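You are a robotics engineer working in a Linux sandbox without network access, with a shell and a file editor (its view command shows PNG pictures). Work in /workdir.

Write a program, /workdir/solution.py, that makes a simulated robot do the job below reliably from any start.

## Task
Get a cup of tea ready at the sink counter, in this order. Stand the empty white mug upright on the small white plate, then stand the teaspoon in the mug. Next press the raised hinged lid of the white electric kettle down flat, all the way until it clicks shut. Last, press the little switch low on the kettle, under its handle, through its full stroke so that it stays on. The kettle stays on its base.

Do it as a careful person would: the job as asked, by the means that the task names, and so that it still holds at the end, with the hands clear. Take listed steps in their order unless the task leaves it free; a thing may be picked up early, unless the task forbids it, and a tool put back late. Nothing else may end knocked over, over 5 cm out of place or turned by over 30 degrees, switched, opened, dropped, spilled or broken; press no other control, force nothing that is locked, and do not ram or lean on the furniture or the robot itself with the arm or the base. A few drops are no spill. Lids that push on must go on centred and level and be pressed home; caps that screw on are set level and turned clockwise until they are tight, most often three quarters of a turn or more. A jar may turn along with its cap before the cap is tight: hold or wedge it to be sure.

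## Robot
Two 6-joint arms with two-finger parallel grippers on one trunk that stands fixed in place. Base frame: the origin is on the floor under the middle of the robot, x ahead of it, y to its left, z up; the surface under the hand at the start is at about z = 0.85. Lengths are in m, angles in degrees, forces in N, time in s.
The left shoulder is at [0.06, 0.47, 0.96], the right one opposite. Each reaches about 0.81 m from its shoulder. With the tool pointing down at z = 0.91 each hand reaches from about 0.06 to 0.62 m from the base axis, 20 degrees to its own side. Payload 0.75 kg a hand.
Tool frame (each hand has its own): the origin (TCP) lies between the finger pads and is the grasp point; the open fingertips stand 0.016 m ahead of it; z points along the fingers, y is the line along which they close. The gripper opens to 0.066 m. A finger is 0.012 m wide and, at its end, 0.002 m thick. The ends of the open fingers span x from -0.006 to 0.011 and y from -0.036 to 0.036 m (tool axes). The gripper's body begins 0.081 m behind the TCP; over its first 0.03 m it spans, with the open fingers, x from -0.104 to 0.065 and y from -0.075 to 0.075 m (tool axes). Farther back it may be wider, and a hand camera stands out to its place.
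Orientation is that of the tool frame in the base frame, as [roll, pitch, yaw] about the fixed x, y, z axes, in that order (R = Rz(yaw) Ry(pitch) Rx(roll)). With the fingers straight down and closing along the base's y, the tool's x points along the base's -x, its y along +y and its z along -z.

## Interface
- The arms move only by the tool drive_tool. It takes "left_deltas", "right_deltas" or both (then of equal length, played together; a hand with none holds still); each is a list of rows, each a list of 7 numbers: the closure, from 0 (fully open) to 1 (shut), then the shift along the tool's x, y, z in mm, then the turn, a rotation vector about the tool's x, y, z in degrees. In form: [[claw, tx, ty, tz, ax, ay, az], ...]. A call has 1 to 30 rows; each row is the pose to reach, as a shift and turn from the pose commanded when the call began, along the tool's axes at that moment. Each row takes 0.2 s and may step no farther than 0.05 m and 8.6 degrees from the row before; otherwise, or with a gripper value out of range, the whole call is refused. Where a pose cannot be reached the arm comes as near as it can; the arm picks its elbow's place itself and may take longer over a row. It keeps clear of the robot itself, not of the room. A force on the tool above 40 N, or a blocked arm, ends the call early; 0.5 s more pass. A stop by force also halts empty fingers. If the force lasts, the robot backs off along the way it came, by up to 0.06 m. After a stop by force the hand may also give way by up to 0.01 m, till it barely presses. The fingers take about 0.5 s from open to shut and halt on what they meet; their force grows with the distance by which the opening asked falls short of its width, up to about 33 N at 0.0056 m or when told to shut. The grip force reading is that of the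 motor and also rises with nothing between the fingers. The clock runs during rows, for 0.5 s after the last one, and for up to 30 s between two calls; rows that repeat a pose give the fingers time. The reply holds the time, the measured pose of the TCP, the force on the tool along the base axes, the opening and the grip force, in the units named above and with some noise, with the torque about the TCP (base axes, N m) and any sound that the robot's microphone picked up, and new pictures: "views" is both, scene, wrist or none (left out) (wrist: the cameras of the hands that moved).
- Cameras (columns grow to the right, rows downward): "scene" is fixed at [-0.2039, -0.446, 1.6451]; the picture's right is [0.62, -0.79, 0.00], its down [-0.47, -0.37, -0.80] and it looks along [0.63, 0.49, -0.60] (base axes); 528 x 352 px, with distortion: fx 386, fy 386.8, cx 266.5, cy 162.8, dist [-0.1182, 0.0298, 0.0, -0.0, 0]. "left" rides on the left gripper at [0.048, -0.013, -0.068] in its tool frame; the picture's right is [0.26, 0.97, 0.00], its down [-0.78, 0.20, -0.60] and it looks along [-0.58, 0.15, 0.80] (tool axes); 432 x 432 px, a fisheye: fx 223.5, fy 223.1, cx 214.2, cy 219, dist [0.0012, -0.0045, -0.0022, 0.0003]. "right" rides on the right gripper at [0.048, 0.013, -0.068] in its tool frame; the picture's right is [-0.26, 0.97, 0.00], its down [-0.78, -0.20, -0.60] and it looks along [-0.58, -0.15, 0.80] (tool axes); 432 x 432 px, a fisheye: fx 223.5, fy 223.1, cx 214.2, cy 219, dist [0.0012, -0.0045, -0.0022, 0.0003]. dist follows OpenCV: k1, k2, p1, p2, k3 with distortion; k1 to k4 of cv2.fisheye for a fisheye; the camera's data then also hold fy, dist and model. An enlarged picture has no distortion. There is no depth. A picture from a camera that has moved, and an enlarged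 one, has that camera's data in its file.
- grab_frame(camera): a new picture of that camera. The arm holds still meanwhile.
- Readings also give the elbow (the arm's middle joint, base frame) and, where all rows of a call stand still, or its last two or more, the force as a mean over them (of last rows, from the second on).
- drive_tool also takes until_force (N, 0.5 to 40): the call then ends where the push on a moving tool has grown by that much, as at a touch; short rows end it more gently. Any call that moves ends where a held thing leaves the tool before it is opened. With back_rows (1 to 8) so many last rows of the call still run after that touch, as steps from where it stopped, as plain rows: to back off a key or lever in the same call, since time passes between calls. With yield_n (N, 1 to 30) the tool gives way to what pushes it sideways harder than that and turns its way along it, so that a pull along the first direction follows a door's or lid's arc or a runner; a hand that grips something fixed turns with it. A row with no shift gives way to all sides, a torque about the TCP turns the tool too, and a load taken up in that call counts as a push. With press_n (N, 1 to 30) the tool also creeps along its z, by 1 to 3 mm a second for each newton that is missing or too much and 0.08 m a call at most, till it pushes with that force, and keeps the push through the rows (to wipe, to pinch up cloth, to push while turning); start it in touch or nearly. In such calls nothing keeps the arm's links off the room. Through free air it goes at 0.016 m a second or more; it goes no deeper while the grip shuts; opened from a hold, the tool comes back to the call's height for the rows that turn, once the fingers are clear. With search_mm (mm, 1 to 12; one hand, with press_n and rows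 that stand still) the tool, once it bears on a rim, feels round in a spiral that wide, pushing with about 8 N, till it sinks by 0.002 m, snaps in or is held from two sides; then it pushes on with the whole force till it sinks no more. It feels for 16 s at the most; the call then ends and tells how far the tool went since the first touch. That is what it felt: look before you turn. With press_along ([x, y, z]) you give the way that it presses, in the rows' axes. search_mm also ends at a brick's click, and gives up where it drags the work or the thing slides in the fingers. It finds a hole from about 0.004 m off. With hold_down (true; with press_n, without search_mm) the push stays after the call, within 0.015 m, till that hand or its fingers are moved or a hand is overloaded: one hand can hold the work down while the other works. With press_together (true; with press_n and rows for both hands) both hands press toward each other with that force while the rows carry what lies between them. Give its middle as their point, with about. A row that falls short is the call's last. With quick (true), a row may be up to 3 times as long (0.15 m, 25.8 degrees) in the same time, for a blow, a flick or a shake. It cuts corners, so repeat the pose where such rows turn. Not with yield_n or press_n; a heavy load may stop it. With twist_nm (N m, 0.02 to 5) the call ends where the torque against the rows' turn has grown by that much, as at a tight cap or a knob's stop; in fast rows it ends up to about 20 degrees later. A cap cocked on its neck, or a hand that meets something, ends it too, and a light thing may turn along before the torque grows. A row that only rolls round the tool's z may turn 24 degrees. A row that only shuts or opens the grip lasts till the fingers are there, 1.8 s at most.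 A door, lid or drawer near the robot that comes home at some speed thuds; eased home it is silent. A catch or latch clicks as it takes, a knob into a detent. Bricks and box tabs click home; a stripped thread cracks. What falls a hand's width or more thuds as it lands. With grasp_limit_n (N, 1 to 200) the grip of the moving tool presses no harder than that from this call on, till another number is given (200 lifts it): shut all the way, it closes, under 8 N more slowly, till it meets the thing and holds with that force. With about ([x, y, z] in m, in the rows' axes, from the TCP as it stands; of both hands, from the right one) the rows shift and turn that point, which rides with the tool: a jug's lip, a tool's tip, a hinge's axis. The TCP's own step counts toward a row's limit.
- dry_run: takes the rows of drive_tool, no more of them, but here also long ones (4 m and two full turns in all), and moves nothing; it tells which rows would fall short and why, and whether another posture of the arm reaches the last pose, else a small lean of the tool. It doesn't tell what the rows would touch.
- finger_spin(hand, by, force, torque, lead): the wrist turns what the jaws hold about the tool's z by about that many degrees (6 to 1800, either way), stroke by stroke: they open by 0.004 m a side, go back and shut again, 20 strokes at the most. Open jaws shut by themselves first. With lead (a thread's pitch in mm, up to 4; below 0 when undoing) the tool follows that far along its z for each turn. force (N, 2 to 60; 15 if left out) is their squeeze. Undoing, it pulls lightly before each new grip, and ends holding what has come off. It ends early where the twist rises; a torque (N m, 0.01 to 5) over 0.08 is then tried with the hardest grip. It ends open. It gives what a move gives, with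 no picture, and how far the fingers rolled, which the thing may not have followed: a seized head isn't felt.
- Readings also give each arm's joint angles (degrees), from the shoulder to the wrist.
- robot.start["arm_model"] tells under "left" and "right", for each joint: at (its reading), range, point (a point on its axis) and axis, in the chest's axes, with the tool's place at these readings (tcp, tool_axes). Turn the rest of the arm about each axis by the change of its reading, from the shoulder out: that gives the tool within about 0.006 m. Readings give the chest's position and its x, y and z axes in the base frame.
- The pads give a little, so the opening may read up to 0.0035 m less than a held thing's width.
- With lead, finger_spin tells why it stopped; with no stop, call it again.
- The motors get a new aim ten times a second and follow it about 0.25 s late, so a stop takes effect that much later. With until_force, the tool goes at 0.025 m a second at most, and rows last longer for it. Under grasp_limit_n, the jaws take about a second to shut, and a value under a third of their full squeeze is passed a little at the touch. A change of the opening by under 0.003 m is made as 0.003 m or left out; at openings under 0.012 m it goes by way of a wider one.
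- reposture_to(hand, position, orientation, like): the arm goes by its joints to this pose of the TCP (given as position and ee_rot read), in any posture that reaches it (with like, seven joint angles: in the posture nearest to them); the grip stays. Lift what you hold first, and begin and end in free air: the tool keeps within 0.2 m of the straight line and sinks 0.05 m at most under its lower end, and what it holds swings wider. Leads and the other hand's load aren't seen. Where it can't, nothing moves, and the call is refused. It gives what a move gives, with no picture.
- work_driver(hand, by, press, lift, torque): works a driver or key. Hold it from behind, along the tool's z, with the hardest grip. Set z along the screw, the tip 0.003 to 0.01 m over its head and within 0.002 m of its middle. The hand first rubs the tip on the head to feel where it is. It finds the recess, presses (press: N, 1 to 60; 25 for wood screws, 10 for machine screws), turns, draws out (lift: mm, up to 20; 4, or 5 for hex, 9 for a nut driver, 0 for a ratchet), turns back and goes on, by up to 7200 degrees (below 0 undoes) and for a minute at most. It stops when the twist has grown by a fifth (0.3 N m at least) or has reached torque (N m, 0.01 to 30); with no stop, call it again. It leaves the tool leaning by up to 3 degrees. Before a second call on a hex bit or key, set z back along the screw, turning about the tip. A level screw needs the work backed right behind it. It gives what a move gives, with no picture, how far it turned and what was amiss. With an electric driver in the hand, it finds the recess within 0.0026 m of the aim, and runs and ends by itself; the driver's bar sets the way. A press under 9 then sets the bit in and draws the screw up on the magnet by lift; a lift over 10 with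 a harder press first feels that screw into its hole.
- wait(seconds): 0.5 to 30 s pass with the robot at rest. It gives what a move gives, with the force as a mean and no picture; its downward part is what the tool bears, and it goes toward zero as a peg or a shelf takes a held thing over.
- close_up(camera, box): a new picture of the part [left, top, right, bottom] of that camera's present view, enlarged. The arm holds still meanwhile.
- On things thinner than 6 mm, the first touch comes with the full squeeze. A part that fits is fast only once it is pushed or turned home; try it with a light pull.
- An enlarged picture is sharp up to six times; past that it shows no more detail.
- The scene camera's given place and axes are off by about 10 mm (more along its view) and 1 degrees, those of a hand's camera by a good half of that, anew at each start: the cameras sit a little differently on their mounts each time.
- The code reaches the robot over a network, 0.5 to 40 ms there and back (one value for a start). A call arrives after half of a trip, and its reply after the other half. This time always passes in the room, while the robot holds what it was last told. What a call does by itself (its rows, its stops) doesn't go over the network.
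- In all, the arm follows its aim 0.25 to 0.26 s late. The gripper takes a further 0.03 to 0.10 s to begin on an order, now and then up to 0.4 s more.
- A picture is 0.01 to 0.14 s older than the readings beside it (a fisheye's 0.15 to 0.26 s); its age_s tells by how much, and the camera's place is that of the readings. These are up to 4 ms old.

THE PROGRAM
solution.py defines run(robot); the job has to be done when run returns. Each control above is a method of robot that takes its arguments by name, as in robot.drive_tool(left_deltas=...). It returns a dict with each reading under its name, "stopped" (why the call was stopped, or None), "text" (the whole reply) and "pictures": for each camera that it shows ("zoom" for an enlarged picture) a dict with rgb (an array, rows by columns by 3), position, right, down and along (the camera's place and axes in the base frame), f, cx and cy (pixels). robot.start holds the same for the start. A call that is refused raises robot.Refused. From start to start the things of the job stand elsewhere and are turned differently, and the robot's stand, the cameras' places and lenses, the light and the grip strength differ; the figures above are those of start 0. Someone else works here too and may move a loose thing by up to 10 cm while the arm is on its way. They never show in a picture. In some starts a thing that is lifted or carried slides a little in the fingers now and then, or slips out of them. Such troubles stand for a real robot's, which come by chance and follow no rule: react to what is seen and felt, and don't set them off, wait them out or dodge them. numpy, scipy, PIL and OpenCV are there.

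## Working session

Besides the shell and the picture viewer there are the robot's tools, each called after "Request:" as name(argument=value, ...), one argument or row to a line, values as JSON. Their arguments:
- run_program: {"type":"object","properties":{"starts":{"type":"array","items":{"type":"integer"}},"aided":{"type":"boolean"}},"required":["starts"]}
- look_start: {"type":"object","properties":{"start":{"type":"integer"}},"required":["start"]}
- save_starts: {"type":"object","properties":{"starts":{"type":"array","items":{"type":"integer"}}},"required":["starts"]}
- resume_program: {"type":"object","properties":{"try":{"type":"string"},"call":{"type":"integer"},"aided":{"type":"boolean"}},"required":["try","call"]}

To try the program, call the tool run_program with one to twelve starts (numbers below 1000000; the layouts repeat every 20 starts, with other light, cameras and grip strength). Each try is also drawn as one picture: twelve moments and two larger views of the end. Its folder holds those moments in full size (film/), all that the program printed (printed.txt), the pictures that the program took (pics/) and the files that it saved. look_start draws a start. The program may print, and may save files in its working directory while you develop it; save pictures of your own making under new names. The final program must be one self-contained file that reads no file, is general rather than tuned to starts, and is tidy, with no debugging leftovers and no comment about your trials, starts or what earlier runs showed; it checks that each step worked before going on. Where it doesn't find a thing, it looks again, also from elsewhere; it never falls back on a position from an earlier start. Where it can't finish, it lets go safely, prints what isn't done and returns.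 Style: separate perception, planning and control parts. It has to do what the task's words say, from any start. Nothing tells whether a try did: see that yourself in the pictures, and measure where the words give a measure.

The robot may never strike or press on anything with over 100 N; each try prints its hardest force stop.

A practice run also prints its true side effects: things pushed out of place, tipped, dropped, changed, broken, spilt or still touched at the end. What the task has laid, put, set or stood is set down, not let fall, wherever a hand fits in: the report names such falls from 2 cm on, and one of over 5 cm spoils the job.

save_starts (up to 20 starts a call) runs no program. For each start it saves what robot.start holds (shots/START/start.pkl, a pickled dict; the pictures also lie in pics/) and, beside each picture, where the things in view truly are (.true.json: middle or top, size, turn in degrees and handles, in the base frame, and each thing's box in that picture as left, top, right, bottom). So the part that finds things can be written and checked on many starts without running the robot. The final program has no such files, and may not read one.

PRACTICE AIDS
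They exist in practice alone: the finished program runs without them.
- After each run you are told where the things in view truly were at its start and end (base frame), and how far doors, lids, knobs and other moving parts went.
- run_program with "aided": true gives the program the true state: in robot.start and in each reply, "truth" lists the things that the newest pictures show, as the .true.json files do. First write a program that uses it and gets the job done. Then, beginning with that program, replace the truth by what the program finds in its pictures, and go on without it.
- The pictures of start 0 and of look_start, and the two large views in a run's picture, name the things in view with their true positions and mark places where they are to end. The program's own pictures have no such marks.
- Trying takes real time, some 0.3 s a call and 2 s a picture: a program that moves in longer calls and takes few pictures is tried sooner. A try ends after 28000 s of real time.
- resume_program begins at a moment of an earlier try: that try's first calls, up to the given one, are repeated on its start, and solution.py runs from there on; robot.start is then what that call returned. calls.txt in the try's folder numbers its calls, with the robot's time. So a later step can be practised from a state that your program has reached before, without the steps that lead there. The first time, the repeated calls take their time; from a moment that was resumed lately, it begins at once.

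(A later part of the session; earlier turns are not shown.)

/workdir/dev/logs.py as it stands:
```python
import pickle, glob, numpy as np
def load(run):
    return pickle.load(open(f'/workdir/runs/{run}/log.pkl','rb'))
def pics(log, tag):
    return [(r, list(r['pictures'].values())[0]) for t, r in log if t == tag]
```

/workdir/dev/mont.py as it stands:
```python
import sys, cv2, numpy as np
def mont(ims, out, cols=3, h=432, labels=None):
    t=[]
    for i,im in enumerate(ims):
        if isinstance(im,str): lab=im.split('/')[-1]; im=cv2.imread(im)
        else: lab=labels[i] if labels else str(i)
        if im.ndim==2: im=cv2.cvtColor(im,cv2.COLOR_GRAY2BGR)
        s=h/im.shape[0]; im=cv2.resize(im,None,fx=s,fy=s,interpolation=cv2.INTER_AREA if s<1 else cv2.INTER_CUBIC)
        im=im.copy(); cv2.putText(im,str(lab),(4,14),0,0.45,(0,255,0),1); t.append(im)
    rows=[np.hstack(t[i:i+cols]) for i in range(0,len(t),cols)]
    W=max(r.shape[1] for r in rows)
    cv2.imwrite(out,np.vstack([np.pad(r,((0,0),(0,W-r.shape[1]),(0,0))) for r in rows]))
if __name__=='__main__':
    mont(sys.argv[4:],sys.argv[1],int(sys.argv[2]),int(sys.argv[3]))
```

```bash
cd /workdir && cat src/a_head.py src/b_view.py src/e_things.py
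```

```text
"""Tea at the sink counter: mug on plate, teaspoon in mug, kettle lid shut, kettle on.

The fixed camera maps the counter and finds the things on it. The arms read their own pose
only roughly, so each hand is located by matching the speckle in its camera's picture to
that map. Lengths are in m and angles in degrees. The parts are: geometry, perception,
planning, control and the job itself.
"""
from contextlib import suppress
from dataclasses import dataclass, replace
from itertools import chain, product

import cv2
import numpy as np
from scipy import ndimage
from scipy.optimize import least_squares
from scipy.spatial.transform import Rotation

# ======================================================================================
# Geometry
# ======================================================================================

UP = np.array([0.0, 0.0, 1.0])
COUNTER_Z = 0.85


def unit(v):
    v = np.asarray(v, float)
    return v / np.linalg.norm(v, axis=-1, keepdims=True)


def turn(rotvec):
    """Rotation matrix of a rotation vector."""
    return Rotation.from_rotvec(np.asarray(rotvec, float), degrees=True).as_matrix()


def turn_of(matrix):
    """Rotation vector of a rotation matrix."""
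    return Rotation.from_matrix(matrix).as_rotvec(degrees=True)


def level(heading):
    """Level unit vector(s) with this heading."""
    a = np.radians(heading)
    return np.stack([np.cos(a), np.sin(a), np.zeros_like(a)], axis=-1)


def heading_of(v):
    return float(np.degrees(np.arctan2(v[1], v[0])))


def angle_between(a, b):
    return float(np.degrees(np.arccos(np.clip(unit(a) @ unit(b), -1, 1))))


def wrap(angle):
    return (angle + 180.0) % 360.0 - 180.0


def level_distance(a, b):
    return np.linalg.norm((np.asarray(a) - b)[..., :2], axis=-1)


@dataclass(frozen=True)
class Pose:
    """A place p and axes R (as columns)."""
    p: np.ndarray
    R: np.ndarray

    def __matmul__(self, other):
        return Pose(self.apply(other.p), self.R @ other.R)

    def apply(self, points):
        return np.asarray(points, float) @ self.R.T + self.p

    def inverse(self):
        return Pose(-self.R.T @ self.p, self.R.T)

    def shifted(self, shift):
        return Pose(self.p + shift, self.R)

    def nudged(self, step):
        """Shifted by step[:3] and turned on the spot by step[3:], in the outer axes."""
        return Pose(self.p + step[:3], turn(step[3:]) @ self.R)

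    def slid(self, x, y, swing):
        return self.nudged(np.array([x, y, 0, 0, 0, swing]))

    def step_to(self, other):
        return np.r_[other.p - self.p, turn_of(other.R @ self.R.T)]

    def towards(self, other, share):
        return self.nudged(share * self.step_to(other))


def is_near(a, b, distance, angle):
    step = a.step_to(b)
    return np.linalg.norm(step[:3]) < distance and np.linalg.norm(step[3:]) < angle


# ======================================================================================
# Perception: pictures
# ======================================================================================

FISHEYE_FIELD = 60.0


@dataclass(frozen=True)
class View:
    """A picture, its lens, the camera's pose (x right, y down, z along the view) and a mask
    of the part that the hand's own fingers hide."""
    rgb: np.ndarray
    pose: Pose
    focal: np.ndarray
    centre: np.ndarray
    model: str
    dist: np.ndarray
    hidden: np.ndarray = None

    @staticmethod
    def of(picture):
        axes = np.column_stack([picture["right"], picture["down"], picture["along"]])
        pose = Pose(np.array(picture["position"], float), Rotation.from_matrix(axes).as_matrix())
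        return View(np.asarray(picture["rgb"], np.float32), pose,
                    np.array([picture["f"], picture.get("fy", picture["f"])]),
                    np.array([picture["cx"], picture["cy"]]), picture.get("model", "plain"),
                    np.asarray(picture.get("dist", np.zeros(4)), float))

    @property
    def size(self):
        return np.array(self.rgb.shape[1::-1])

    @property
    def grey(self):
        return self.rgb.mean(axis=2)

    def at(self, pose):
        return replace(self, pose=pose)

    def _stretch(self, r):
        k = self.dist
        if self.model == "fisheye":
            return 1 + k[0] * r**2 + k[1] * r**4 + k[2] * r**6 + k[3] * r**8
        r = np.minimum(r, 1.5)
        return 1 + k[0] * r**2 + k[1] * r**4

    def project(self, points):
        """Pixels (column, row) of points."""
        q = (np.asarray(points) - self.pose.p) @ self.pose.R
        off = np.maximum(np.hypot(q[..., 0], q[..., 1]), 1e-9)
        if self.model == "fisheye":
            r = np.minimum(np.arctan2(off, q[..., 2]), 1.6)
        else:
            r = off / np.maximum(q[..., 2], 1e-6)
        return self.centre + self.focal * q[..., :2] * (r * self._stretch(r) / off)[..., None]

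    def rays(self, pixels):
        q = (np.asarray(pixels) - self.centre) / self.focal
        seen = np.maximum(np.linalg.norm(q, axis=-1), 1e-9)
        r = seen
        for _ in range(8):
            r = seen / self._stretch(r)
        off = r if self.model == "fisheye" else np.arctan(r)
        local = np.concatenate([q * (np.sin(off) / seen)[..., None], np.cos(off)[..., None]], -1)
        return local @ self.pose.R.T

    def on_level(self, pixels, z=COUNTER_Z):
        """Where the rays of these pixels meet the level plane at height z."""
        rays = self.rays(pixels)
        return self.pose.p + rays * ((z - self.pose.p[2]) / rays[..., 2])[..., None]

    def shows(self, pixels, margin=2):
        inside = ((pixels >= margin) & (pixels <= self.size - 1 - margin)).all(axis=-1)
        if self.model == "fisheye":
            off = np.linalg.norm((pixels - self.centre) / self.focal, axis=-1)
            inside &= off < np.radians(FISHEYE_FIELD)
        if self.hidden is not None:
            inside &= sample(self.hidden, pixels) < 0.5
        return inside

    def pixel_size(self, point):
        return float(np.linalg.norm(point - self.pose.p) / self.focal[0])


def sample(image, pixels):
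    """Interpolated values of an image at an array of (column, row) places."""
    pixels = np.asarray(pixels, np.float32)
    flat = pixels.reshape(-1, 2)
    grid = np.zeros((-(-len(flat) // 1024) * 1024, 2), np.float32)
    grid[:len(flat)] = flat
    values = cv2.remap(image, grid.reshape(-1, 1024, 2), None, cv2.INTER_LINEAR,
                       borderMode=cv2.BORDER_REPLICATE)
    return values.reshape(len(grid), -1)[:len(flat)].reshape(pixels.shape[:-1] + image.shape[2:])


def blur(image, sigma):
    return cv2.GaussianBlur(np.asarray(image, np.float32), (0, 0), sigma)


def masked_blur(image, mask, sigma):
    return blur(image * mask, sigma) / np.maximum(blur(mask, sigma), 1e-3)


def damped(misfits):
    """Misfits, made so that a least-squares fit pays little heed to the large ones."""
    return np.sign(misfits) * np.sqrt(np.log1p(misfits**2))


def peak_offset(before, at, after):
    """Offset of the top of the parabola through three neighbouring values."""
    return np.clip(0.5 * (before - after) / np.minimum(before - 2 * at + after, -1e-9), -1, 1)


@dataclass(frozen=True)
class Grid:
    """A level raster; rows run along x and columns along y."""
    low: tuple
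    high: tuple
    cell: float

    @staticmethod
    def around(place, reach, cell=0.001):
        return Grid(place[:2] - reach, place[:2] + reach + cell / 2, cell)

    def points(self, z=COUNTER_Z):
        x, y = (np.arange(a, b, self.cell) for a, b in zip(self.low, self.high))
        return np.stack(np.broadcast_arrays(x[:, None], y[None, :], z), axis=-1)

    def place(self, index, z=COUNTER_Z):
        xy = np.asarray(self.low) + self.cell * np.asarray(index, float)
        return np.concatenate([xy, np.full(xy.shape[:-1] + (1,), z)], axis=-1)


def rectify(views, points):
    """The colours that the views show at these points, and the mask of those shown."""
    total = np.zeros(points.shape, np.float32)
    weights = np.zeros(points.shape[:-1], np.float32)
    for view in views:
        pixels = view.project(points)
        inset = np.minimum(pixels, view.size - pixels).min(axis=-1)
        weight = view.shows(pixels) * np.clip(inset, 1, 30).astype(np.float32)
        total += weight[..., None] * sample(view.rgb, pixels)
        weights += weight
    return total / np.maximum(weights, 1e-6)[..., None], weights > 0


@dataclass(frozen=True)
class Outline:
    """Points on a thing's edges, each with the edge's direction and a step into the thing."""
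    points: np.ndarray
    along: np.ndarray
    inward: np.ndarray

    @staticmethod
    def line(start, end, inward, count):
        share = (np.arange(count)[:, None] + 0.5) / count
        along = np.subtract(end, start)
        return Outline(start + share * along, np.tile(unit(along), (count, 1)),
                       np.tile(unit(inward), (count, 1)))

    @staticmethod
    def circle(radius, height=0.0, count=96):
        out = level(np.arange(count) * 360.0 / count)
        return Outline(radius * out + height * UP, np.cross(UP, out), -out)

    @staticmethod
    def tube(path, radius, eye, count):
        """Both edges, seen from eye, of a tube along a path of (x, z) places."""
        path = np.insert(np.asarray(path, float), 1, 0.0, axis=1)
        length = np.r_[0, np.cumsum(np.linalg.norm(np.diff(path, axis=0), axis=1))]
        at = np.linspace(0, length[-1], count)
        middle = np.column_stack([np.interp(at, length, column) for column in path.T])
        along = unit(np.gradient(middle, axis=0))
        out = unit(np.cross(along, middle - eye))
        return Outline.join([Outline(middle + s * radius * out, along, -s * out) for s in (1, -1)])

    @staticmethod
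    def join(parts):
        return Outline(*(np.vstack([getattr(part, name) for part in parts])
                         for name in ("points", "along", "inward")))

    def only(self, keep):
        return Outline(self.points[keep], self.along[keep], self.inward[keep])

    def placed(self, pose):
        return Outline(pose.apply(self.points), self.along @ pose.R.T, self.inward @ pose.R.T)

    def in_view(self, view):
        """The points' pixels and the edges' normals there, which point out of the thing."""
        pixels = view.project(self.points)
        tangent = unit(view.project(self.points + 1e-4 * self.along) - pixels + 1e-12)
        normal = np.stack([-tangent[:, 1], tangent[:, 0]], axis=1)
        into = ((view.project(self.points + 1e-4 * self.inward) - pixels) * normal).sum(axis=1)
        return pixels, normal * np.where(into > 0, -1, 1)[:, None]


def profiles(image, pixels, normals, reach):
    """Offsets along the normals, and the image's change over 2 px there, evened out sideways."""
    offsets = np.arange(-reach - 1, reach + 1.01, 0.25)
    across = pixels[:, None] + offsets[:, None] * normals[:, None]
    along = normals[:, None, ::-1] * [1, -1]
    profile = np.mean([sample(image, across + k * along) for k in (-3, -1.5, 0, 1.5, 3)], axis=0)
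    return offsets[4:-4], profile[:, 8:] - profile[:, :-8]


def strongest(strength, offsets, pixels, normals):
    best = strength.argmax(axis=1)
    inner = (best > 0) & (best < len(offsets) - 1)
    return pixels + offsets[best, None] * normals, strength.max(axis=1) * inner


def steepest_rise(image, pixels, normals, reach):
    """Where a grey image rises most steeply along each normal, and by how much."""
    offsets, change = profiles(image, pixels, normals, reach)
    return strongest(change, offsets, pixels, normals)


def strongest_change(colours, pixels, normals, reach):
    """Where the colour changes most along each normal, and by how much."""
    offsets, change = profiles(colours, pixels, normals, reach)
    return strongest(np.linalg.norm(change, axis=-1), offsets, pixels, normals)


def contrast(image, view, outline, gap):
    """How much higher the image is just inside than just outside each point of an outline."""
    pixels, normals = outline.in_view(view)
    step = normals * max(1.0, gap / view.pixel_size(outline.points[0]))
    change = sample(image, pixels - step) - sample(image, pixels + step)
    change[~view.shows(pixels)] = 0
    return change


def edge_evidence(colours, view, outline, gap):
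    """How many of an outline's points lie on a steady change of colour."""
    if len(outline.points) == 0:
        return 0.0
    change = ndimage.uniform_filter1d(contrast(colours, view, outline, gap), 7, axis=0)
    return float(np.minimum(np.linalg.norm(change, axis=1) / 0.45, 1).sum())


def fit_on_counter(views, edges_from, guess, reach):
    """Slides and swings a thing until its edges, as edges_from(eye) gives them, lie on those
    in the views. Gives its pose."""
    colours = [blur(np.log(view.rgb + 15), 0.6) for view in views]
    step = np.zeros(3)

    def measure(image, view, width):
        pose = guess.slid(*step)
        outline = edges_from(pose.inverse().apply(view.pose.p))
        pixels, normals = outline.placed(pose).in_view(view)
        size = view.pixel_size(pose.apply(outline.points.mean(axis=0)))
        edges, change = strongest_change(image, pixels, normals, max(2.0, width / size))
        seen = view.shows(pixels) & (change > 0.12)
        return view, outline.points[seen], edges[seen], normals[seen] * size

    def misfit(x):
        off = [((view.project(guess.slid(*x).apply(points)) - edges) * normals).sum(axis=1)
               for view, points, edges, normals in found]
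        return np.r_[damped(np.concatenate(off) / 0.0008), x / [0.02, 0.02, 15.0]]

    for width in reach * np.array([1.0, 1.0, 0.7, 0.5]):
        found = [measure(image, view, width) for image, view in zip(colours, views)]
        step = least_squares(misfit, step, x_scale=[0.001, 0.001, 1], ftol=1e-4).x
    return guess.slid(*step)


def overlaps_body(points, eye, radii, heights):
    """Whether the line of sight to each point meets an upright round body at the origin."""
    z = np.linspace(heights[0], heights[-1], 24)
    axis = z[:, None] * UP - eye
    sight = unit(points - eye)
    rise = np.where(np.abs(sight[:, 2:]) < 0.05, 0.05, sight[:, 2:])
    cut = eye + sight[:, None] * (axis[:, 2] / rise)[..., None]
    radius = np.interp(z, heights, radii)
    through = np.linalg.norm(cut[..., :2], axis=-1) < radius
    nearest = eye + sight * (-(sight[:, :2] @ eye[:2]) / (sight[:, :2]**2).sum(axis=1))[:, None]
    beside = np.hypot(*nearest[:, :2].T) < np.interp(nearest[:, 2], heights, radii, 0, 0)
    return through.any(axis=1) | beside


# ======================================================================================
# Perception: mug and plate, by the edge between their white enamel and their dark rim
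# ======================================================================================

MUG_RADIUS, MUG_HEIGHT, MUG_FLOOR = 0.039, 0.078, 0.006
MUG_HANDLE = [(0.044, 0.066), (0.058, 0.066), (0.069, 0.058), (0.072, 0.044), (0.069, 0.031),
              (0.057, 0.023), (0.044, 0.021)]
PLATE_RADIUS, PLATE_HEIGHT, PLATE_FLOOR = 0.080, 0.020, 0.006


@dataclass(frozen=True)
class Rim:
    """The circle where a thing's white ends, and its height above the thing's foot."""
    radius: float
    height: float


MUG_RIM = Rim(0.0391, 0.0775)
PLATE_RIM = Rim(0.0785, 0.0180)


def search_rim(views, rim, grid, foot_z):
    """The pose of the upright rim that shows most clearly on the grid."""
    z = foot_z + rim.height
    colours, shown = rectify(views, grid.points(z))
    shown = cv2.erode(shown.astype(np.uint8), np.ones((7, 7)))
    dx, dy = np.gradient(blur(np.log(colours[..., :2].mean(axis=2) + 15), 0.0008 / grid.cell))
    edge = np.hypot(dx, dy)
    gain = shown * np.minimum(edge / (80 * grid.cell), 1) / np.maximum(edge, 1e-6)
    radius = rim.radius / grid.cell
    half = int(radius + 5)
    i, j = np.mgrid[-half:half + 1, -half:half + 1]
    r = np.maximum(np.hypot(i, j), 1e-6)
    ring = np.exp(-0.5 * ((r - radius) * grid.cell / 0.0008)**2)
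    ring /= ring.sum()
    score = -sum(cv2.filter2D(d * gain, -1, (ring * k / r).astype(np.float32),
                              borderType=cv2.BORDER_CONSTANT) for d, k in ((dx, i), (dy, j)))
    return Pose(grid.place(np.unravel_index(score.argmax(), score.shape), z), np.eye(3))


def fit_rim(view, rim, guess, slack, reach=0.003):
    """The rim's pose in one view, and the share of its part in view that agrees.

    slack tells how far (x, y, z in m, then tilt in degrees) it may well lie off the guess.
    """
    outline = Outline.circle(rim.radius)
    grey = blur(view.rgb[..., :2].mean(axis=2), 0.6)
    scale = np.r_[slack, slack[3]]
    size = view.pixel_size(guess.p)
    step = np.zeros(5)

    def pose_at(x):
        return guess.nudged(np.r_[x, 0])

    for width in (reach, reach / 2, reach / 3):
        pixels, normals = outline.placed(pose_at(step)).in_view(view)
        edges, drop = steepest_rise(-grey, pixels, normals, max(2.0, width / size))
        usable = view.shows(edges, 3) & (drop > 0.25 * (sample(grey, edges) + 15))

        def misfit(x):
            off = ((view.project(pose_at(x).apply(outline.points)) - edges) * normals).sum(axis=1)
            return np.r_[damped(off[usable] * size / 0.0004), x / scale]

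        step = least_squares(misfit, step, x_scale=[0.001] * 3 + [1] * 2).x
    close = np.abs(misfit(step)[:-5]) < damped(max(3.0, 0.7 * size / 0.0004))
    return pose_at(step), close.sum() / max(view.shows(pixels, 3).sum(), 0.5 * len(pixels))


def refind_rim(view, rim, guess):
    """The pose of a rim that may have shifted and tipped from the guess, or None."""
    slack = [0.01, 0.01, 0.01, 12.0]
    pose, share = fit_rim(view, rim, guess, slack, 0.004)
    if share < 0.85:
        starts = [guess.nudged(np.array([x, y, z, 0, 0, 0])) for x, y, z in
                  product((-0.008, 0, 0.008), (-0.008, 0, 0.008), (0, -0.012))]
        pose, share = max((fit_rim(view, rim, start, slack, 0.006) for start in starts),
                          key=lambda fit: fit[1])
    return pose if share > 0.6 else None


def fit_standing_rim(view, rim, guess):
    """Where an upright rim at the guess's height stands, and the share of it that was seen."""
    sight = guess.p - view.pose.p
    pose, share = fit_rim(view, rim, guess, [0.008, 0.008, 0.008, 1.0])
    middle = view.on_level(view.project(pose.p), guess.p[2])
    fits = np.linalg.norm(middle - pose.p) < 0.004 + 0.03 * np.linalg.norm(sight)
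    return middle, share * (fits and angle_between(pose.R[:, 2], UP) < 8)


def find_rim(views, rim, grid, foot_z=COUNTER_Z, least=0.7):
    """Where the foot of the upright thing with this rim stands, or None."""
    guess = search_rim(views, rim, grid, foot_z)
    middle, share = max((fit_standing_rim(view, rim, guess) for view in views),
                        key=lambda fit: fit[1])
    return middle - rim.height * UP if share >= least else None


def handle_evidence(view, place):
    """How clearly the handle of a mug at this place shows at each heading, in steps of 5."""
    colour = np.log(view.rgb + 15)
    cream = blur(1.5 * colour[..., :2].mean(axis=2) - colour[..., 2], 0.7)
    evidence = []
    for heading in range(0, 360, 5):
        foot = Pose(place, turn(heading * UP))
        eye = foot.inverse().apply(view.pose.p)
        edges = Outline.tube(MUG_HANDLE, 0.0055, eye, 16)
        free = ~overlaps_body(edges.points, eye, [0.043, 0.043], [0.0, MUG_HEIGHT])
        free &= view.shows(view.project(foot.apply(edges.points)))
        gain = contrast(cream, view, edges.placed(foot), 0.003)
        evidence.append((free * np.clip(gain / 0.15, -1, 1)).sum() / max(free.sum(), 14))
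    return np.array(evidence)


@dataclass(frozen=True)
class Mug:
    """Where the mug stands, and its handle's heading if that is known."""
    foot: np.ndarray
    handle: float = None

    @property
    def rim(self):
        return self.foot + MUG_RIM.height * UP


def find_mug(views, grid, foot_z=COUNTER_Z, least=0.7):
    foot = find_rim(views, MUG_RIM, grid, foot_z, least)
    if foot is None:
        return None
    evidence = np.max([handle_evidence(view, foot) for view in views], axis=0)
    return Mug(foot, 5.0 * evidence.argmax() if evidence.max() > 0.52 else None)
```

```bash
cd /workdir && cat src/o_plans.py src/p_arm.py
```

```text
# ======================================================================================
# Planning: the moves
# ======================================================================================

PINCH_OPENING, PINCH_DEPTH = 0.034, 0.020
CARRY_HEIGHT = 0.031
SPOON_GRIP = 0.103


def bearing(side, place):
    """The heading from a shoulder to a place."""
    return heading_of(place - SHOULDER[side])


def pinch(tilt, flank, roll):
    """The tool's pose on the mug's wall, from the middle of its rim, heading along x."""
    ahead = 0.5 * PINCH_DEPTH * np.tan(np.radians(tilt)) + 0.002
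    return tip_pose(np.array([ahead, flank * (MUG_RADIUS - 0.003), -PINCH_DEPTH]),
                    tilted(0, tilt, roll))


def holding(grip, rim, heading):
    """The tool's pose that holds the upright mug with its rim's middle at rim."""
    return Pose(rim, turn(heading * UP)) @ grip


def upright_over(axes, held, foot):
    """The tool's pose, near these axes, that holds the mug upright with its foot at foot.

    held is the pose of the mug's rim in the tool."""
    off = np.cross(axes @ held.R[:, 2], UP)
    axes = turn(np.degrees(off)) @ axes
    return Pose(foot - axes @ held.apply(-MUG_RIM.height * UP), axes)


def pinch_is_free(grip, heading, mug):
    """Whether the outer finger stays clear of the mug's handle."""
    if mug.handle is None:
        return True
    finger = heading_of(grip.apply([0, 0, -0.01])) + heading
    return abs(wrap(mug.handle - finger)) > 55


def plan_carry(side, grip, start, end, blocks):
    """Poses that carry the mug from one (rim, heading) to another, and their merit."""
    (a, first), (b, last) = start, end
    best = (-np.inf, None)
    for detour in (0.0, 0.04, 0.08, 0.13):
        share = np.linspace(0, 1, 13)[:, None]
        rims = a + share * (b - a) + np.sin(np.pi * share) * [-detour, 0, 0]
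        poses = [holding(grip, rim, first + s * wrap(last - first))
                 for rim, s in zip(rims, share[:, 0])]
        gaps = [min(block.distance(rim - [[0, 0, 0.0], [0, 0, 0.07]]).min() for block in blocks
                    if block.top > COUNTER_Z + 0.05) - 0.078 for rim in rims]
        room = 1 + (min(gaps) - min(gaps[0], gaps[-1], 0.025)) / 0.02
        value = min(path_merit(side, poses, blocks), room) - 2 * detour
        best = max(best, (value, poses), key=lambda option: option[0])
    return best


@dataclass(frozen=True)
class MugMove:
    side: str
    grip: Pose
    pick_heading: float
    place_heading: float
    target: np.ndarray
    merit: float


def place_options(side, grip, target, blocks):
    """(merit, heading) of the ways to stand the held mug at target, the best first."""
    options = []
    for swing in range(-70, 71, 10):
        heading = bearing(side, target) + swing
        pose = holding(grip, target + MUG_RIM.height * UP, heading)
        value = min(merit(side, pose.shifted(lift * UP), blocks) for lift in (0.0, 0.07))
        options.append((value - abs(swing) / 400, heading))
    return sorted((option for option in options if option[0] > 0), reverse=True)


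def plan_mug_move(side, mug, target, blocks):
    """The best way for this arm to move the mug so that it stands at target, or None."""
    lift = (COUNTER_Z + CARRY_HEIGHT + MUG_RIM.height) * UP
    candidates = []
    for tilt, flank, roll in product((10, 18, 24, 30, 36), (1, -1), (180, 0)):
        grip = pinch(tilt, flank, roll)
        places = place_options(side, grip, target, blocks)
        picks = place_options(side, grip, mug.foot, blocks) if places else []
        picks = [option for option in picks if pinch_is_free(grip, option[1], mug)]
        cost = abs(tilt - 15) / 45 + 0.3 * (roll == 0)
        candidates += [(min(a, b) - cost, cost, grip, first, last)
                       for (a, first), (b, last) in product(picks[:4], places[:4])]
    best = None
    for value, cost, grip, first, last in sorted(candidates, key=lambda c: -c[0])[:40]:
        if best is not None and best.merit >= value - 0.1:
            break
        carry, _ = plan_carry(side, grip, (mug.foot * [1, 1, 0] + lift, first),
                              (target * [1, 1, 0] + lift, last), blocks)
        if carry > 0 and (best is None or min(value, carry - cost) > best.merit):
            best = MugMove(side, grip, first, last, target, min(value, carry - cost))
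    return best


def free_spots(blocks, radius):
    """Places on the counter where a thing this wide has room."""
    places = Grid((0.36, -0.30), (0.56, 0.20), 0.025).points().reshape(-1, 3)
    gap = np.min([block.distance(places + 0.005 * UP) for block in blocks if block is not COUNTER],
                 axis=0)
    return places[gap > radius]


def plan_mug_onto_plate(mug, plate, blocks):
    """The move onto the plate or, if that is awkward, to a spot that both arms reach well."""
    moves = [plan_mug_move(side, mug, plate + PLATE_FLOOR * UP, blocks) for side in SHOULDER]
    best = max(filter(None, moves), key=lambda move: move.merit, default=None)
    if best is not None and best.merit > 0.5:
        return best
    side = min(SHOULDER, key=lambda name: level_distance(SHOULDER[name], mug.foot))
    spots = free_spots(blocks, 0.075)
    farther = np.max([level_distance(spots, shoulder) for shoulder in SHOULDER.values()], axis=0)
    for spot in spots[np.argsort(farther)[:6]]:
        if level_distance(spot, mug.foot) < 0.05:
            break
        move = plan_mug_move(side, mug, spot, blocks)
        if move is not None and (best is None or move.merit > best.merit + 0.15):
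            return move
    return best


def spoon_in_hand(pick):
    """The spoon's pose in the tool once it is pinched at this pose, in line with the fingers."""
    heading = heading_of(np.cross(pick.R[:, 1], UP))
    middle = pick.apply(FINGERTIP) + (SPOON_GRIP - SPOON_LENGTH / 2) * level(heading)
    return pick.inverse() @ Pose(middle, turn(heading * UP))


def spoon_path(axes, held, mug):
    """Poses that lower the held spoon from over the mug until its bowl meets the floor."""
    end = axes @ held.apply([SPOON_LENGTH / 2, 0, 0.004])
    lean = -axes @ held.R[:, 0] * [1, 1, 0]
    places = [mug.rim + 0.022 * UP + 0.005 * lean, mug.rim - 0.015 * UP - 0.010 * lean,
              mug.foot + MUG_FLOOR * UP - 0.045 * lean]
    return [Pose(place - end, axes) for place in places]


def spoon_lookout(axes, mug):
    """A pose from which the hand with the spoon sees the mug, on its way to these axes."""
    heading = heading_of(axes[:, 2])
    return Pose(mug.rim + 0.05 * UP - 0.07 * level(heading), tilted(heading, 30, 180))


def plan_spoon_axes(side, held, mug, blocks, roll):
    """(merit, axes) of the best way to stand the held spoon in the mug, or None.

    roll is the angle of the arm's last joint at the outset."""
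    upright = angle_between(held.R[:, 0], UP)
    options = []
    for swing, lean in product(range(-70, 71, 10), (22, 28)):
        axes = tilted(bearing(side, mug.foot) + swing, max(upright - lean, 0), 180)
        path = spoon_path(axes, held, mug)
        value = min(path_merit(side, path, blocks), merit(side, spoon_lookout(axes, mug), blocks))
        if value > 0:
            winding = abs(joints_for(side, path[0])[5] - roll)
            options.append((min(value, 0.8) - abs(abs(swing) - 40) / 300 - winding / 1500
                            - (lean - 22) / 60, axes))
    return max(options, key=lambda option: option[0], default=None)


@dataclass(frozen=True)
class SpoonPick:
    side: str
    pose: Pose
    merit: float


def plan_spoon_picks(spoon, blocks):
    """The ways to pinch the handle so that the hand's camera sees the bowl, the best first.

    The shutting fingers swing the spoon into line if they stand askew to it."""
    tip = spoon.apply([SPOON_LENGTH / 2 - SPOON_GRIP, 0, 0])
    picks = []
    for side, skew, pitch in product(SHOULDER, range(-40, 41, 8), (0, 8, 16, 24, -8, -16)):
        pose = tip_pose(tip, tilted(heading_of(spoon.R[:, 0]) + skew, pitch))
        value = min(merit(side, pose.shifted(lift * UP), blocks) for lift in (0.0, 0.07))
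        if value > 0:
            picks.append(SpoonPick(side, pose, min(value, 0.8) - abs(skew) / 70 - abs(pitch) / 40))
    return sorted(picks, key=lambda pick: -pick.merit)


@dataclass(frozen=True)
class Push:
    """A push with the shut fingers from one flank of the kettle."""
    side: str
    flank: int
    heading: float
    tilt: float


def lid_push_pose(push, kettle, angle, above=0.0):
    tip = lid_frame(kettle, angle).apply([-0.077, push.flank * 0.027, 0.007 + above])
    return tip_pose(tip, tilted(push.heading, push.tilt + angle / 8))


def switch_push_pose(push, kettle, above, back=0.0):
    """The pose with the fingers' lower corner this far above the switch, drawn back by back."""
    tip = kettle.apply([0.112, push.flank * 0.004, 0.0465 + above])
    return tip_pose(tip + back * (0.6 * UP - level(push.heading)), tilted(push.heading, push.tilt))


def plan_push(kettle, poses_of, tilts, blocks):
    """The best push whose poses, given by poses_of, an arm can take, or None."""
    options = []
    for side, flank, slant, tilt in product(SHOULDER, (1, -1), (25, 35, 45, 55, 65, 75), tilts):
        push = Push(side, flank, heading_of(-kettle.R[:, 0]) + flank * slant, tilt)
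        value = path_merit(side, poses_of(push), blocks)
        if value > 0:
            options.append((value - abs(slant - 48) / 100 - abs(tilt - tilts[0]) / 60, push))
    return max(options, key=lambda option: option[0])[1] if options else None


def plan_lid_push(kettle, blocks):
    def poses_of(push):
        return [lid_push_pose(push, kettle, LID_OPEN, 0.04)] + [
            lid_push_pose(push, kettle, angle) for angle in (80, 60, 40, 20, -5)]
    return plan_push(kettle, poses_of, (48, 56, 40), blocks)


def plan_switch_push(kettle, blocks):
    def poses_of(push):
        return [switch_push_pose(push, kettle, *where)
                for where in ((0.006, 0.08), (0.006, 0.0), (-0.012, 0.0))]
    return plan_push(kettle, poses_of, (52, 60), blocks)


# ======================================================================================
# Control: one arm
# ======================================================================================

DEAD_BAND = np.array([0.17, 0.90, 0.40, 0.20, 0.25, 0.20])
ROWS_PER_CALL = 14
PRESS_STEP = 0.003
PARKING_WAY = np.array([[92.0, -15, 87, 0, 108, 0], [93.0, 29, 60, 0, 82, 0]])


class Trouble(Exception):
    """A step did not work out."""


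class Arm:
    """Moves a hand to true poses, allowing for its joints' offsets and friction."""

    def __init__(self, robot, side):
        self.robot, self.side = robot, side
        self.offset = np.zeros(6)
        self.lead = np.zeros(6)
        self.claw = 0.0
        self.sounds, self.trail, self.load = [], None, ()
        self.reply = robot.start
        self.given_mount = self.read_pose.inverse() @ View.of(robot.start["pictures"][side]).pose
        self.mount = self.given_mount

    @property
    def read_pose(self):
        return Pose(np.array(self.reply[f"{self.side}_position"], float),
                    euler("xyz", self.reply[f"{self.side}_ee_rot"]))

    @property
    def joints(self):
        """The joint angles as read."""
        return joints_for(self.side, self.read_pose)

    @property
    def pose(self):
        return self.pose_at(self.joints)

    @property
    def opening(self):
        return float(self.reply[f"{self.side}_gripper_width"])

    @property
    def is_holding(self):
        return self.trail is not None and self.opening > 0.002

    @property
    def is_home(self):
        return np.abs(self.joints + self.offset - HOME).max() < 8

    @property
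    def is_parked(self):
        return self.joints[0] * OUTWARD[self.side] > PARKING_WAY[0, 0] - 20

    def pose_at(self, joints):
        return tool_pose(self.side, joints + self.offset)

    def joints_at(self, pose):
        return wrap(joints_for(self.side, pose) - self.offset)

    def is_truly_at(self, pose):
        self.offset = wrap(joints_for(self.side, pose) - self.joints)

    def _send(self, rows, **options):
        try:
            self.reply = self.robot.drive_tool(**{f"{self.side}_deltas": rows}, views="none",
                                               **options)
        except self.robot.Refused as refusal:
            raise Trouble(f"the {self.side} arm refused a move") from refusal
        self.sounds.append(str(self.reply.get("heard")))

    def _drive(self, path, hold):
        """One call along joint angles; each joint's command leads it by its dead band."""
        previous, lead = self.joints, self.lead
        origin = tool_pose(self.side, previous + lead).inverse()
        rows = []
        for joints in path:
            change = joints - previous
            lead = np.where(np.abs(change) > 0.04, DEAD_BAND * np.sign(change), lead)
            previous = np.where(np.abs(change) > 0.04, joints, previous)
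            step = origin @ tool_pose(self.side, joints + lead)
            rows.append([self.claw, *(1000 * step.p), *turn_of(step.R)])
        rows = np.array(rows + rows[-1:] * hold).tolist()
        self._send(rows)
        self.lead = np.clip(path[-1] + lead - self.joints, -DEAD_BAND, DEAD_BAND)
        if self.reply["stopped"]:
            self.lead = np.zeros(6)
            raise Trouble(f"the {self.side} arm met something, or lost what it held")

    def follow(self, path):
        """Runs along joint angles, a row each."""
        for first in range(0, len(path), ROWS_PER_CALL):
            part = path[first:first + ROWS_PER_CALL]
            self._drive(part, hold=int(first + len(part) == len(path)))
            if self.trail is not None:
                self.trail.extend(part)

    def swing(self, joints):
        """Moves all joints evenly to these angles."""
        start = self.joints
        poses = [tool_pose(self.side, q) for q in np.linspace(start, joints, 25)]
        steps = np.array([a.step_to(b) for a, b in zip(poses, poses[1:])])
        rows = 24 * max(np.linalg.norm(steps[:, :3], axis=1).max() / 0.028,
                        np.linalg.norm(steps[:, 3:], axis=1).max() / 5.5,
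                        np.abs(joints - start).max() / 24 / 10)
        self.follow(np.linspace(start, joints, int(rows) + 2)[1:])

    def park(self):
        """Swings from home out to the arm's own side."""
        for joints in PARKING_WAY:
            self.swing(np.r_[OUTWARD[self.side] * joints[0], joints[1:]])

    def unpark(self):
        self.swing(np.r_[self.joints[0], PARKING_WAY[0, 1:]])
        self.swing(HOME - self.offset)

    def travel(self, goal, blocks):
        """Swings to true joint angles by a way that keeps clear of the blocks."""
        route = plan_route(self.side, self.joints + self.offset, goal, blocks, self.opening, self.load)
        if route is None:
            raise Trouble(f"the {self.side} arm has no clear way")
        for joints in route:
            self.swing(np.clip(joints - self.offset, JOINT_LOW - 4, JOINT_HIGH + 4))

    def travel_to(self, pose, blocks):
        self.travel(joints_for(self.side, pose), blocks)

    def roll_if_clear(self, roll, blocks):
        """Turns the last joint to this true angle where the hand is, if it has room to."""
        here = self.joints + self.offset
        route = [here, np.r_[here[:5], roll]]
        if route_clearance(self.side, route, blocks, self.opening, self.load) > 0.015:
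            self.swing(route[1] - self.offset)

    def glide(self, poses, stride=0.012):
        """Moves the tool along straight lines through these poses, stride in each row."""
        path = []
        for a, b in zip([self.pose] + poses, poses):
            step = a.step_to(b)
            rows = int(max(np.linalg.norm(step[:3]) / stride, np.linalg.norm(step[3:]) / 4.0)) + 1
            path += [self.joints_at(a.towards(b, k / rows)) for k in range(1, rows + 1)]
        self.follow(path)

    def settle(self, pose, tolerance=0.0015, stride=0.012):
        """Glides to the pose and corrects it until the readings show it reached."""
        for _ in range(6):
            left = self.pose.step_to(pose)
            if np.linalg.norm(left[:3]) < tolerance and np.linalg.norm(left[3:]) < 1.0:
                return
            self.glide([pose], stride)
        if np.linalg.norm(self.pose.p - pose.p) > tolerance + 0.004:
            raise Trouble(f"the {self.side} hand did not get to its place")

    def press_down(self, depth, give, until=lambda: False, step=PRESS_STEP):
        """Goes straight down in steps, by depth at most, until the arm has given way by give
        or until() holds, then takes the push back. Tells whether one of these ended it."""
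        start, behind, ended = self.pose, 0.0, False
        while start.p[2] - self.pose.p[2] < depth and not ended:
            aim = start.shifted((self.pose.p[2] - start.p[2] - step) * UP)
            self.glide([aim])
            short = self.pose.p[2] - aim.p[2]
            behind = behind + short if short > 0.4 * step else max(behind + short, 0) / 2
            ended = until() or behind >= give
        self._send([[self.claw, *(1000 * behind * UP @ self.read_pose.R), 0.0, 0.0, 0.0]])
        return ended

    def heard_click(self):
        return any("click" in sound for sound in self.sounds)

    def hold(self, rows=1):
        self._send([[self.claw] + [0.0] * 6] * rows)

    def open_to(self, opening):
        self.claw = float(np.clip(1 - opening / FULL_OPENING, 0, 1))
        self.trail, self.load = None, ()
        self.hold(4)

    def grasp(self):
        """Shuts the fingers slowly."""
        self.claw = 1.0
        self._send([[1.0] + [0.0] * 6] * 6, grasp_limit_n=100)
        self.trail = [self.joints]

    def put_back(self):
        """Takes what it holds back the way it came, as far as it can, and sets it down."""
        way = self.trail[::-1]
        with suppress(Trouble):
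            self.swing(way[0])
            self.follow(way)
        with suppress(Trouble):
            self.press_down(self.pose.p[2] - COUNTER_Z, 0.002)
        self.open_to(PINCH_OPENING)

    def back_off(self, distance):
        self.glide([self.pose.shifted(-distance * self.pose.R[:, 2])], 0.008)

    def picture(self):
        """The hand camera's view, placed by the arm's present estimate."""
        self.hold()
        view = View.of(self.robot.grab_frame(camera=self.side)["pictures"][self.side])
        return self.placed(view)

    def placed(self, view):
        return replace(view, pose=self.pose @ self.mount,
                       hidden=finger_mask(view, self.mount, self.opening))

    def sight(self, counter):
        """Takes a picture, learns from it where the hand truly is, and gives the view."""
        view = self.picture()
        sighting = counter.locate(view)
        if sighting is None:
            return view
        self.is_truly_at(sighting.view.pose @ self.mount.inverse())
        return sighting.view
```

```bash
cd /workdir && cat dev/lib.py dev/t34.py dev/t31.py dev/trace.py; ls runs/017_start950; cat runs/017_start950/printed.txt
```

```text
import glob, sys, json, pickle, time
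sys.path.insert(0,'/workdir/dev')
for f in sorted(glob.glob('/workdir/src/*.py')):
    exec(compile(open(f).read(), f, 'exec'))
from logs import *
from mont import mont
np.set_printoptions(precision=3, suppress=True, linewidth=170)
def read_pose(r,h): return Pose(np.array(r[h+'_position']), Rotation.from_euler('xyz', r[h+'_ee_rot'], degrees=True).as_matrix())
def bgr(a): return np.clip(a,0,255).astype(np.uint8)[...,::-1].copy()
def truth(start): return {t['name']:t for t in start['truth']}
def draw(im, uv, col=(0,255,0), s=1, r=0):
    for u in np.reshape(uv,(-1,2)):
        if np.isfinite(u).all() and np.abs(u).max()<1e4: cv2.circle(im,(int(round((u[0]+.5)*s-.5)),int(round((u[1]+.5)*s-.5))),r,col,-1)
    return im
def big(view, s=2): return cv2.resize(bgr(view.rgb),None,fx=s,fy=s,interpolation=cv2.INTER_CUBIC)
def levelled(run):
    import os
    s,log=load(run); f=f'/workdir/runs/{run}/lev.pkl'
    tiles=[View.of(p) for r,p in pics(log,'tile')]; given=tiles[0].pose
    hv=[(tag,list(r['pictures'])[0],View.of(list(r['pictures'].values())[0])) for tag,r in log if tag in('fing','kv','mv')]
    if os.path.exists(f): p,R,H=pickle.load(open(f,'rb')); pose=Pose(p,R); H=[Pose(*x) for x in H]
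    else:
        use=[View.of(s['pictures']['right']),hv[0][2],hv[7][2]]; pose=given
        for it in range(2):
            M=CounterMap([t.at(pose) for t in tiles]); pose=level_scene(pose,given,[M.locate(v) for v in use],[v.pose for v in use])
        M=CounterMap([t.at(pose) for t in tiles]); H=[M.locate(v).view.pose for _,_,v in hv]
        pickle.dump((pose.p,pose.R,[(x.p,x.R) for x in H]),open(f,'wb'))
    return s,log,pose,[t.at(pose) for t in tiles],[(a,b,v.at(x)) for (a,b,v),x in zip(hv,H)]
RUNS3=('003_start0','003_start6','003_start11','003_start13')
def rec(run):
    return pickle.load(open(f'/workdir/runs/{run}/rec.pkl','rb'))
def rec_views(run):
    """(call number, camera, View placed as the program had it, opening)"""
    s,log,keeps=rec(run); scene=None; out=[]
    sc=[k for k in keeps if k[0]=='scene']
    scene=Pose(*sc[-1][2][0]) if sc else None
    mounts={k[2][0]:Pose(*k[2][1]) for k in keeps if k[0]=='mount'}
    hv={k[1]:k[2] for k in keeps if k[0]=='view'}
    for i,(name,kw,r) in enumerate(log,1):
        for cam,p in (r.get('pictures') or {}).items():
            v=View.of(p); cam=kw.get('camera',cam)
            if cam=='scene': out.append((i,cam,v.at(scene) if scene else v,None))
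            elif i in hv: out.append((i,cam,replace(v.at(Pose(*hv[i][1])),hidden=finger_mask(v,mounts[cam],hv[i][2]) if cam in mounts else None),hv[i][2]))
            else: out.append((i,cam,v,r.get(cam+'_gripper_width')))
    return out
def kept(run,name): return [(k[1],k[2]) for k in rec(run)[2] if k[0]==name]
def spoons():
    return [(r,k,[View(v[0].astype(np.float32),Pose(v[1],v[2]),v[3],v[4],v[5],v[6],None if v[7] is None else v[7].astype(np.float32)) for v in vs],Pose(*P)) for r,k,vs,P in pickle.load(open('/workdir/dev/spoons.pkl','rb'))]
def unpack(v): return View(v[0].astype(np.float32),Pose(v[1],v[2]),v[3],v[4],v[5],v[6],None if v[7] is None else v[7].astype(np.float32))
exec(open('/workdir/dev/lib.py').read())
ims=[];lab=[]
for a in sys.argv[1:]:
    run,ii=a.split(':'); vs={i:v for i,c,v,o in rec_views(run)}
    for i in ii.split(','): ims.append(bgr(vs[int(i)].rgb)); lab.append(run[4:]+':'+i)
mont(ims,'/workdir/view/a.png',3 if len(ims)!=4 and len(ims)<7 else 4,480 if len(ims)<7 else 400,lab)
exec(open('/workdir/dev/lib.py').read())
run=sys.argv[1]; s,log,keeps=rec(run); h=sys.argv[4] if len(sys.argv)>4 else 'right'
for i in range(int(sys.argv[2]),int(sys.argv[3])+1):
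    n,kw,r=log[i-1]
    if n!='drive_tool': print(i,n); continue
    P=read_pose(r,h); print(i,'t%.1f'%r['time'],np.round(kw.get(h+'_deltas',[[0]])[-1],1),len(kw.get(h+'_deltas',[])),'tip',(1000*P.apply(FINGERTIP)).round(1),'F',r[h+'_wrist_force'],'T',r[h+'_wrist_torque'],'w',r[h+'_gripper_width'],r[h+'_grip_force'],str(r['stopped'])[:300])
# ---- dev tracing (not part of the final program)
def _fmt(x):
    if isinstance(x, Pose): return 'P' + str(np.round(1000 * x.p, 1).tolist()) + 'h%.0f' % heading_of(x.R[:, 0]) + 'z' + str(np.round(x.R[:, 2], 2).tolist())
    if isinstance(x, Mug): return 'Mug%s %s' % (np.round(1000 * x.foot, 1).tolist(), x.handle)
    if isinstance(x, MugMove): return 'Move %s tilt %.0f y%+.0f %s %.0f %.0f m%.2f' % (x.side, angle_between(x.grip.R[:, 2], -UP), np.sign(x.grip.p[1]), 'top' if x.grip.R[0, 0] > 0 else 'und', x.pick_heading, x.place_heading, x.merit)
    if isinstance(x, np.ndarray): return str(np.round(x * (1000 if x.size == 3 else 1), 1).tolist()) if x.size < 7 else 'arr'
    if isinstance(x, (float, np.floating)): return '%.3g' % x
    if isinstance(x, tuple): return '(' + ', '.join(_fmt(y) for y in x) + ')'
    if isinstance(x, (View, Arm, list)): return type(x).__name__
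    return str(x)[:90]
def _trace(owner, name, before=False):
    f = getattr(owner, name) if owner else globals()[name]
    def g(*a, **k):
        if before: note('>', name, *[_fmt(x) for x in a[1:] if isinstance(x, (Trouble, str))])
        out = f(*a, **k)
        if not before: note(name, _fmt(out))
        return out
    setattr(owner, name, g) if owner else globals().__setitem__(name, g)
for _n in ('find_kettle', 'refine_kettle', 'find_jug_flank', 'find_mug', 'find_spoon', 'refind_spoon', 'find_standing_spoon', 'plan_mug_onto_plate', 'plan_lid_push', 'plan_switch_push', 'lid_angle', 'lamp_is_lit'): _trace(None, _n)
for _n in ('stand_mug_on_plate', 'stand_spoon_in_mug', 'shut_lid', 'switch_on', 'let_go', 'withdraw'): _trace(Job, _n, True)
def _wrap(owner, name):
    def deco(g):
        f = getattr(owner, name) if owner else globals()[name]
        h = lambda *a, **k: g(f, *a, **k)
        setattr(owner, name, h) if owner else globals().__setitem__(name, h)
    return deco
_SH = []
@_wrap(None, 'fit_rim')
def _(f, *a, **k):
    out = f(*a, **k); _SH.append(round(float(out[1]), 2)); return out
@_wrap(None, 'find_rim')
def _(f, views, rim, *a, **k):
    del _SH[:]; out = f(views, rim, *a, **k); note('  rim', 'plate' if rim is PLATE_RIM else 'mug', _fmt(out) if rim is PLATE_RIM else '', _SH); return out
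@_wrap(None, 'refind_rim')
def _(f, view, rim, guess):
    del _SH[:]; out = f(view, rim, guess); note('held', _fmt(out), 'moved', out and np.round(guess.step_to(out) * [1000, 1000, 1000, 1, 1, 1], 1), max(_SH), len(_SH)); return out
@_wrap(None, 'calibrate_mount')
def _(f, views, opening, given):
    out = f(views, opening, given); note('mount', out and np.round(given.step_to(out) * [1000, 1000, 1000, 1, 1, 1], 1)); return out
_N = [0]
@_wrap(CounterMap, 'locate')
def _(f, *a, **k):
    out = f(*a, **k); _N[0] = out and len(out.points); return out
@_wrap(SceneCamera, 'map_counter')
def _(f, s, *a):
    out = f(s, *a); keep('scene', s.view.pose); note('scene', np.round(s.given_pose.step_to(s.view.pose) * [1000, 1000, 1000, 1, 1, 1], 1)); return out
@_wrap(Arm, 'sight')
def _(f, a, *r, **k):
    before = a.pose; v = f(a, *r, **k); keep('view', a.side, v.pose, a.opening); keep('mount', a.side, a.mount)
    note('  sight', a.side[0], _N[0], np.round(before.step_to(a.pose) * [1000, 1000, 1000, 1, 1, 1]).astype(int), 'tip', np.round(1000 * a.pose.apply(FINGERTIP)).astype(int), 'open %.1f' % (1000 * a.opening)); return v
@_wrap(Arm, 'press_down')
def _(f, a, *r, **k):
    z = []; g = a.glide
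    def glide(*x): g(*x); z.append('%.1f/%.0f%s' % (1000 * (a.pose.apply(FINGERTIP)[2] - COUNTER_Z), a.reply[a.side + '_wrist_force'][2], '*' if a.reply.get('heard') else ''))
    z0 = a.pose.apply(FINGERTIP)[2]; a.glide = glide
    try: return f(a, *r, **k)
    finally: del a.glide; note('press %.1f' % (1000 * (z0 - COUNTER_Z)), ' '.join(z))
@_wrap(Arm, '_send')
def _(f, a, rows, **k):
    f(a, rows, **k)
    if a.reply.get('heard') or a.reply['stopped']: note('!!', a.reply.get('heard'), a.reply['stopped'])
@_wrap(None, 'best_match')
def _(f, views, guesses, *a, **k):
    out = f(views, guesses, *a, **k)
    if len(guesses) != 90: note('    match %.2f' % out[0], np.round(guesses[len(guesses) // 2].step_to(out[1]) * [1000, 1000, 1000, 1, 1, 1]).astype(int))
    return out
@_wrap(Job, 'lying_spoon_in')
def _(f, s, views):
    out = f(s, views)
    if out: keep('spoon', out)
    return out
@_wrap(Job, 'plan_spoon')
def _(f, s):
    p = f(s); note('pick', p.side, 'm%.2f' % p.merit, 'skew %.0f' % wrap(heading_of(np.cross(p.pose.R[:, 1], UP)) - heading_of(s.spoon.R[:, 0])), 'pitch %.0f' % angle_between(p.pose.R[:, 2], -UP), np.round(joints_for(p.side, p.pose))); return p
def print(*a):
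    note('PRINT', *a); __import__('builtins').print(*a)
calls.txt
film
film.png
notes.txt
pics
printed.txt
rec.pkl
solution.py
Beginning this step again, because the plate is not where it was.
Not done, because the mug was not found: standing the mug on the plate; standing the spoon in the mug; shutting the kettle's lid; switching the kettle on; making sure of mug and spoon
```

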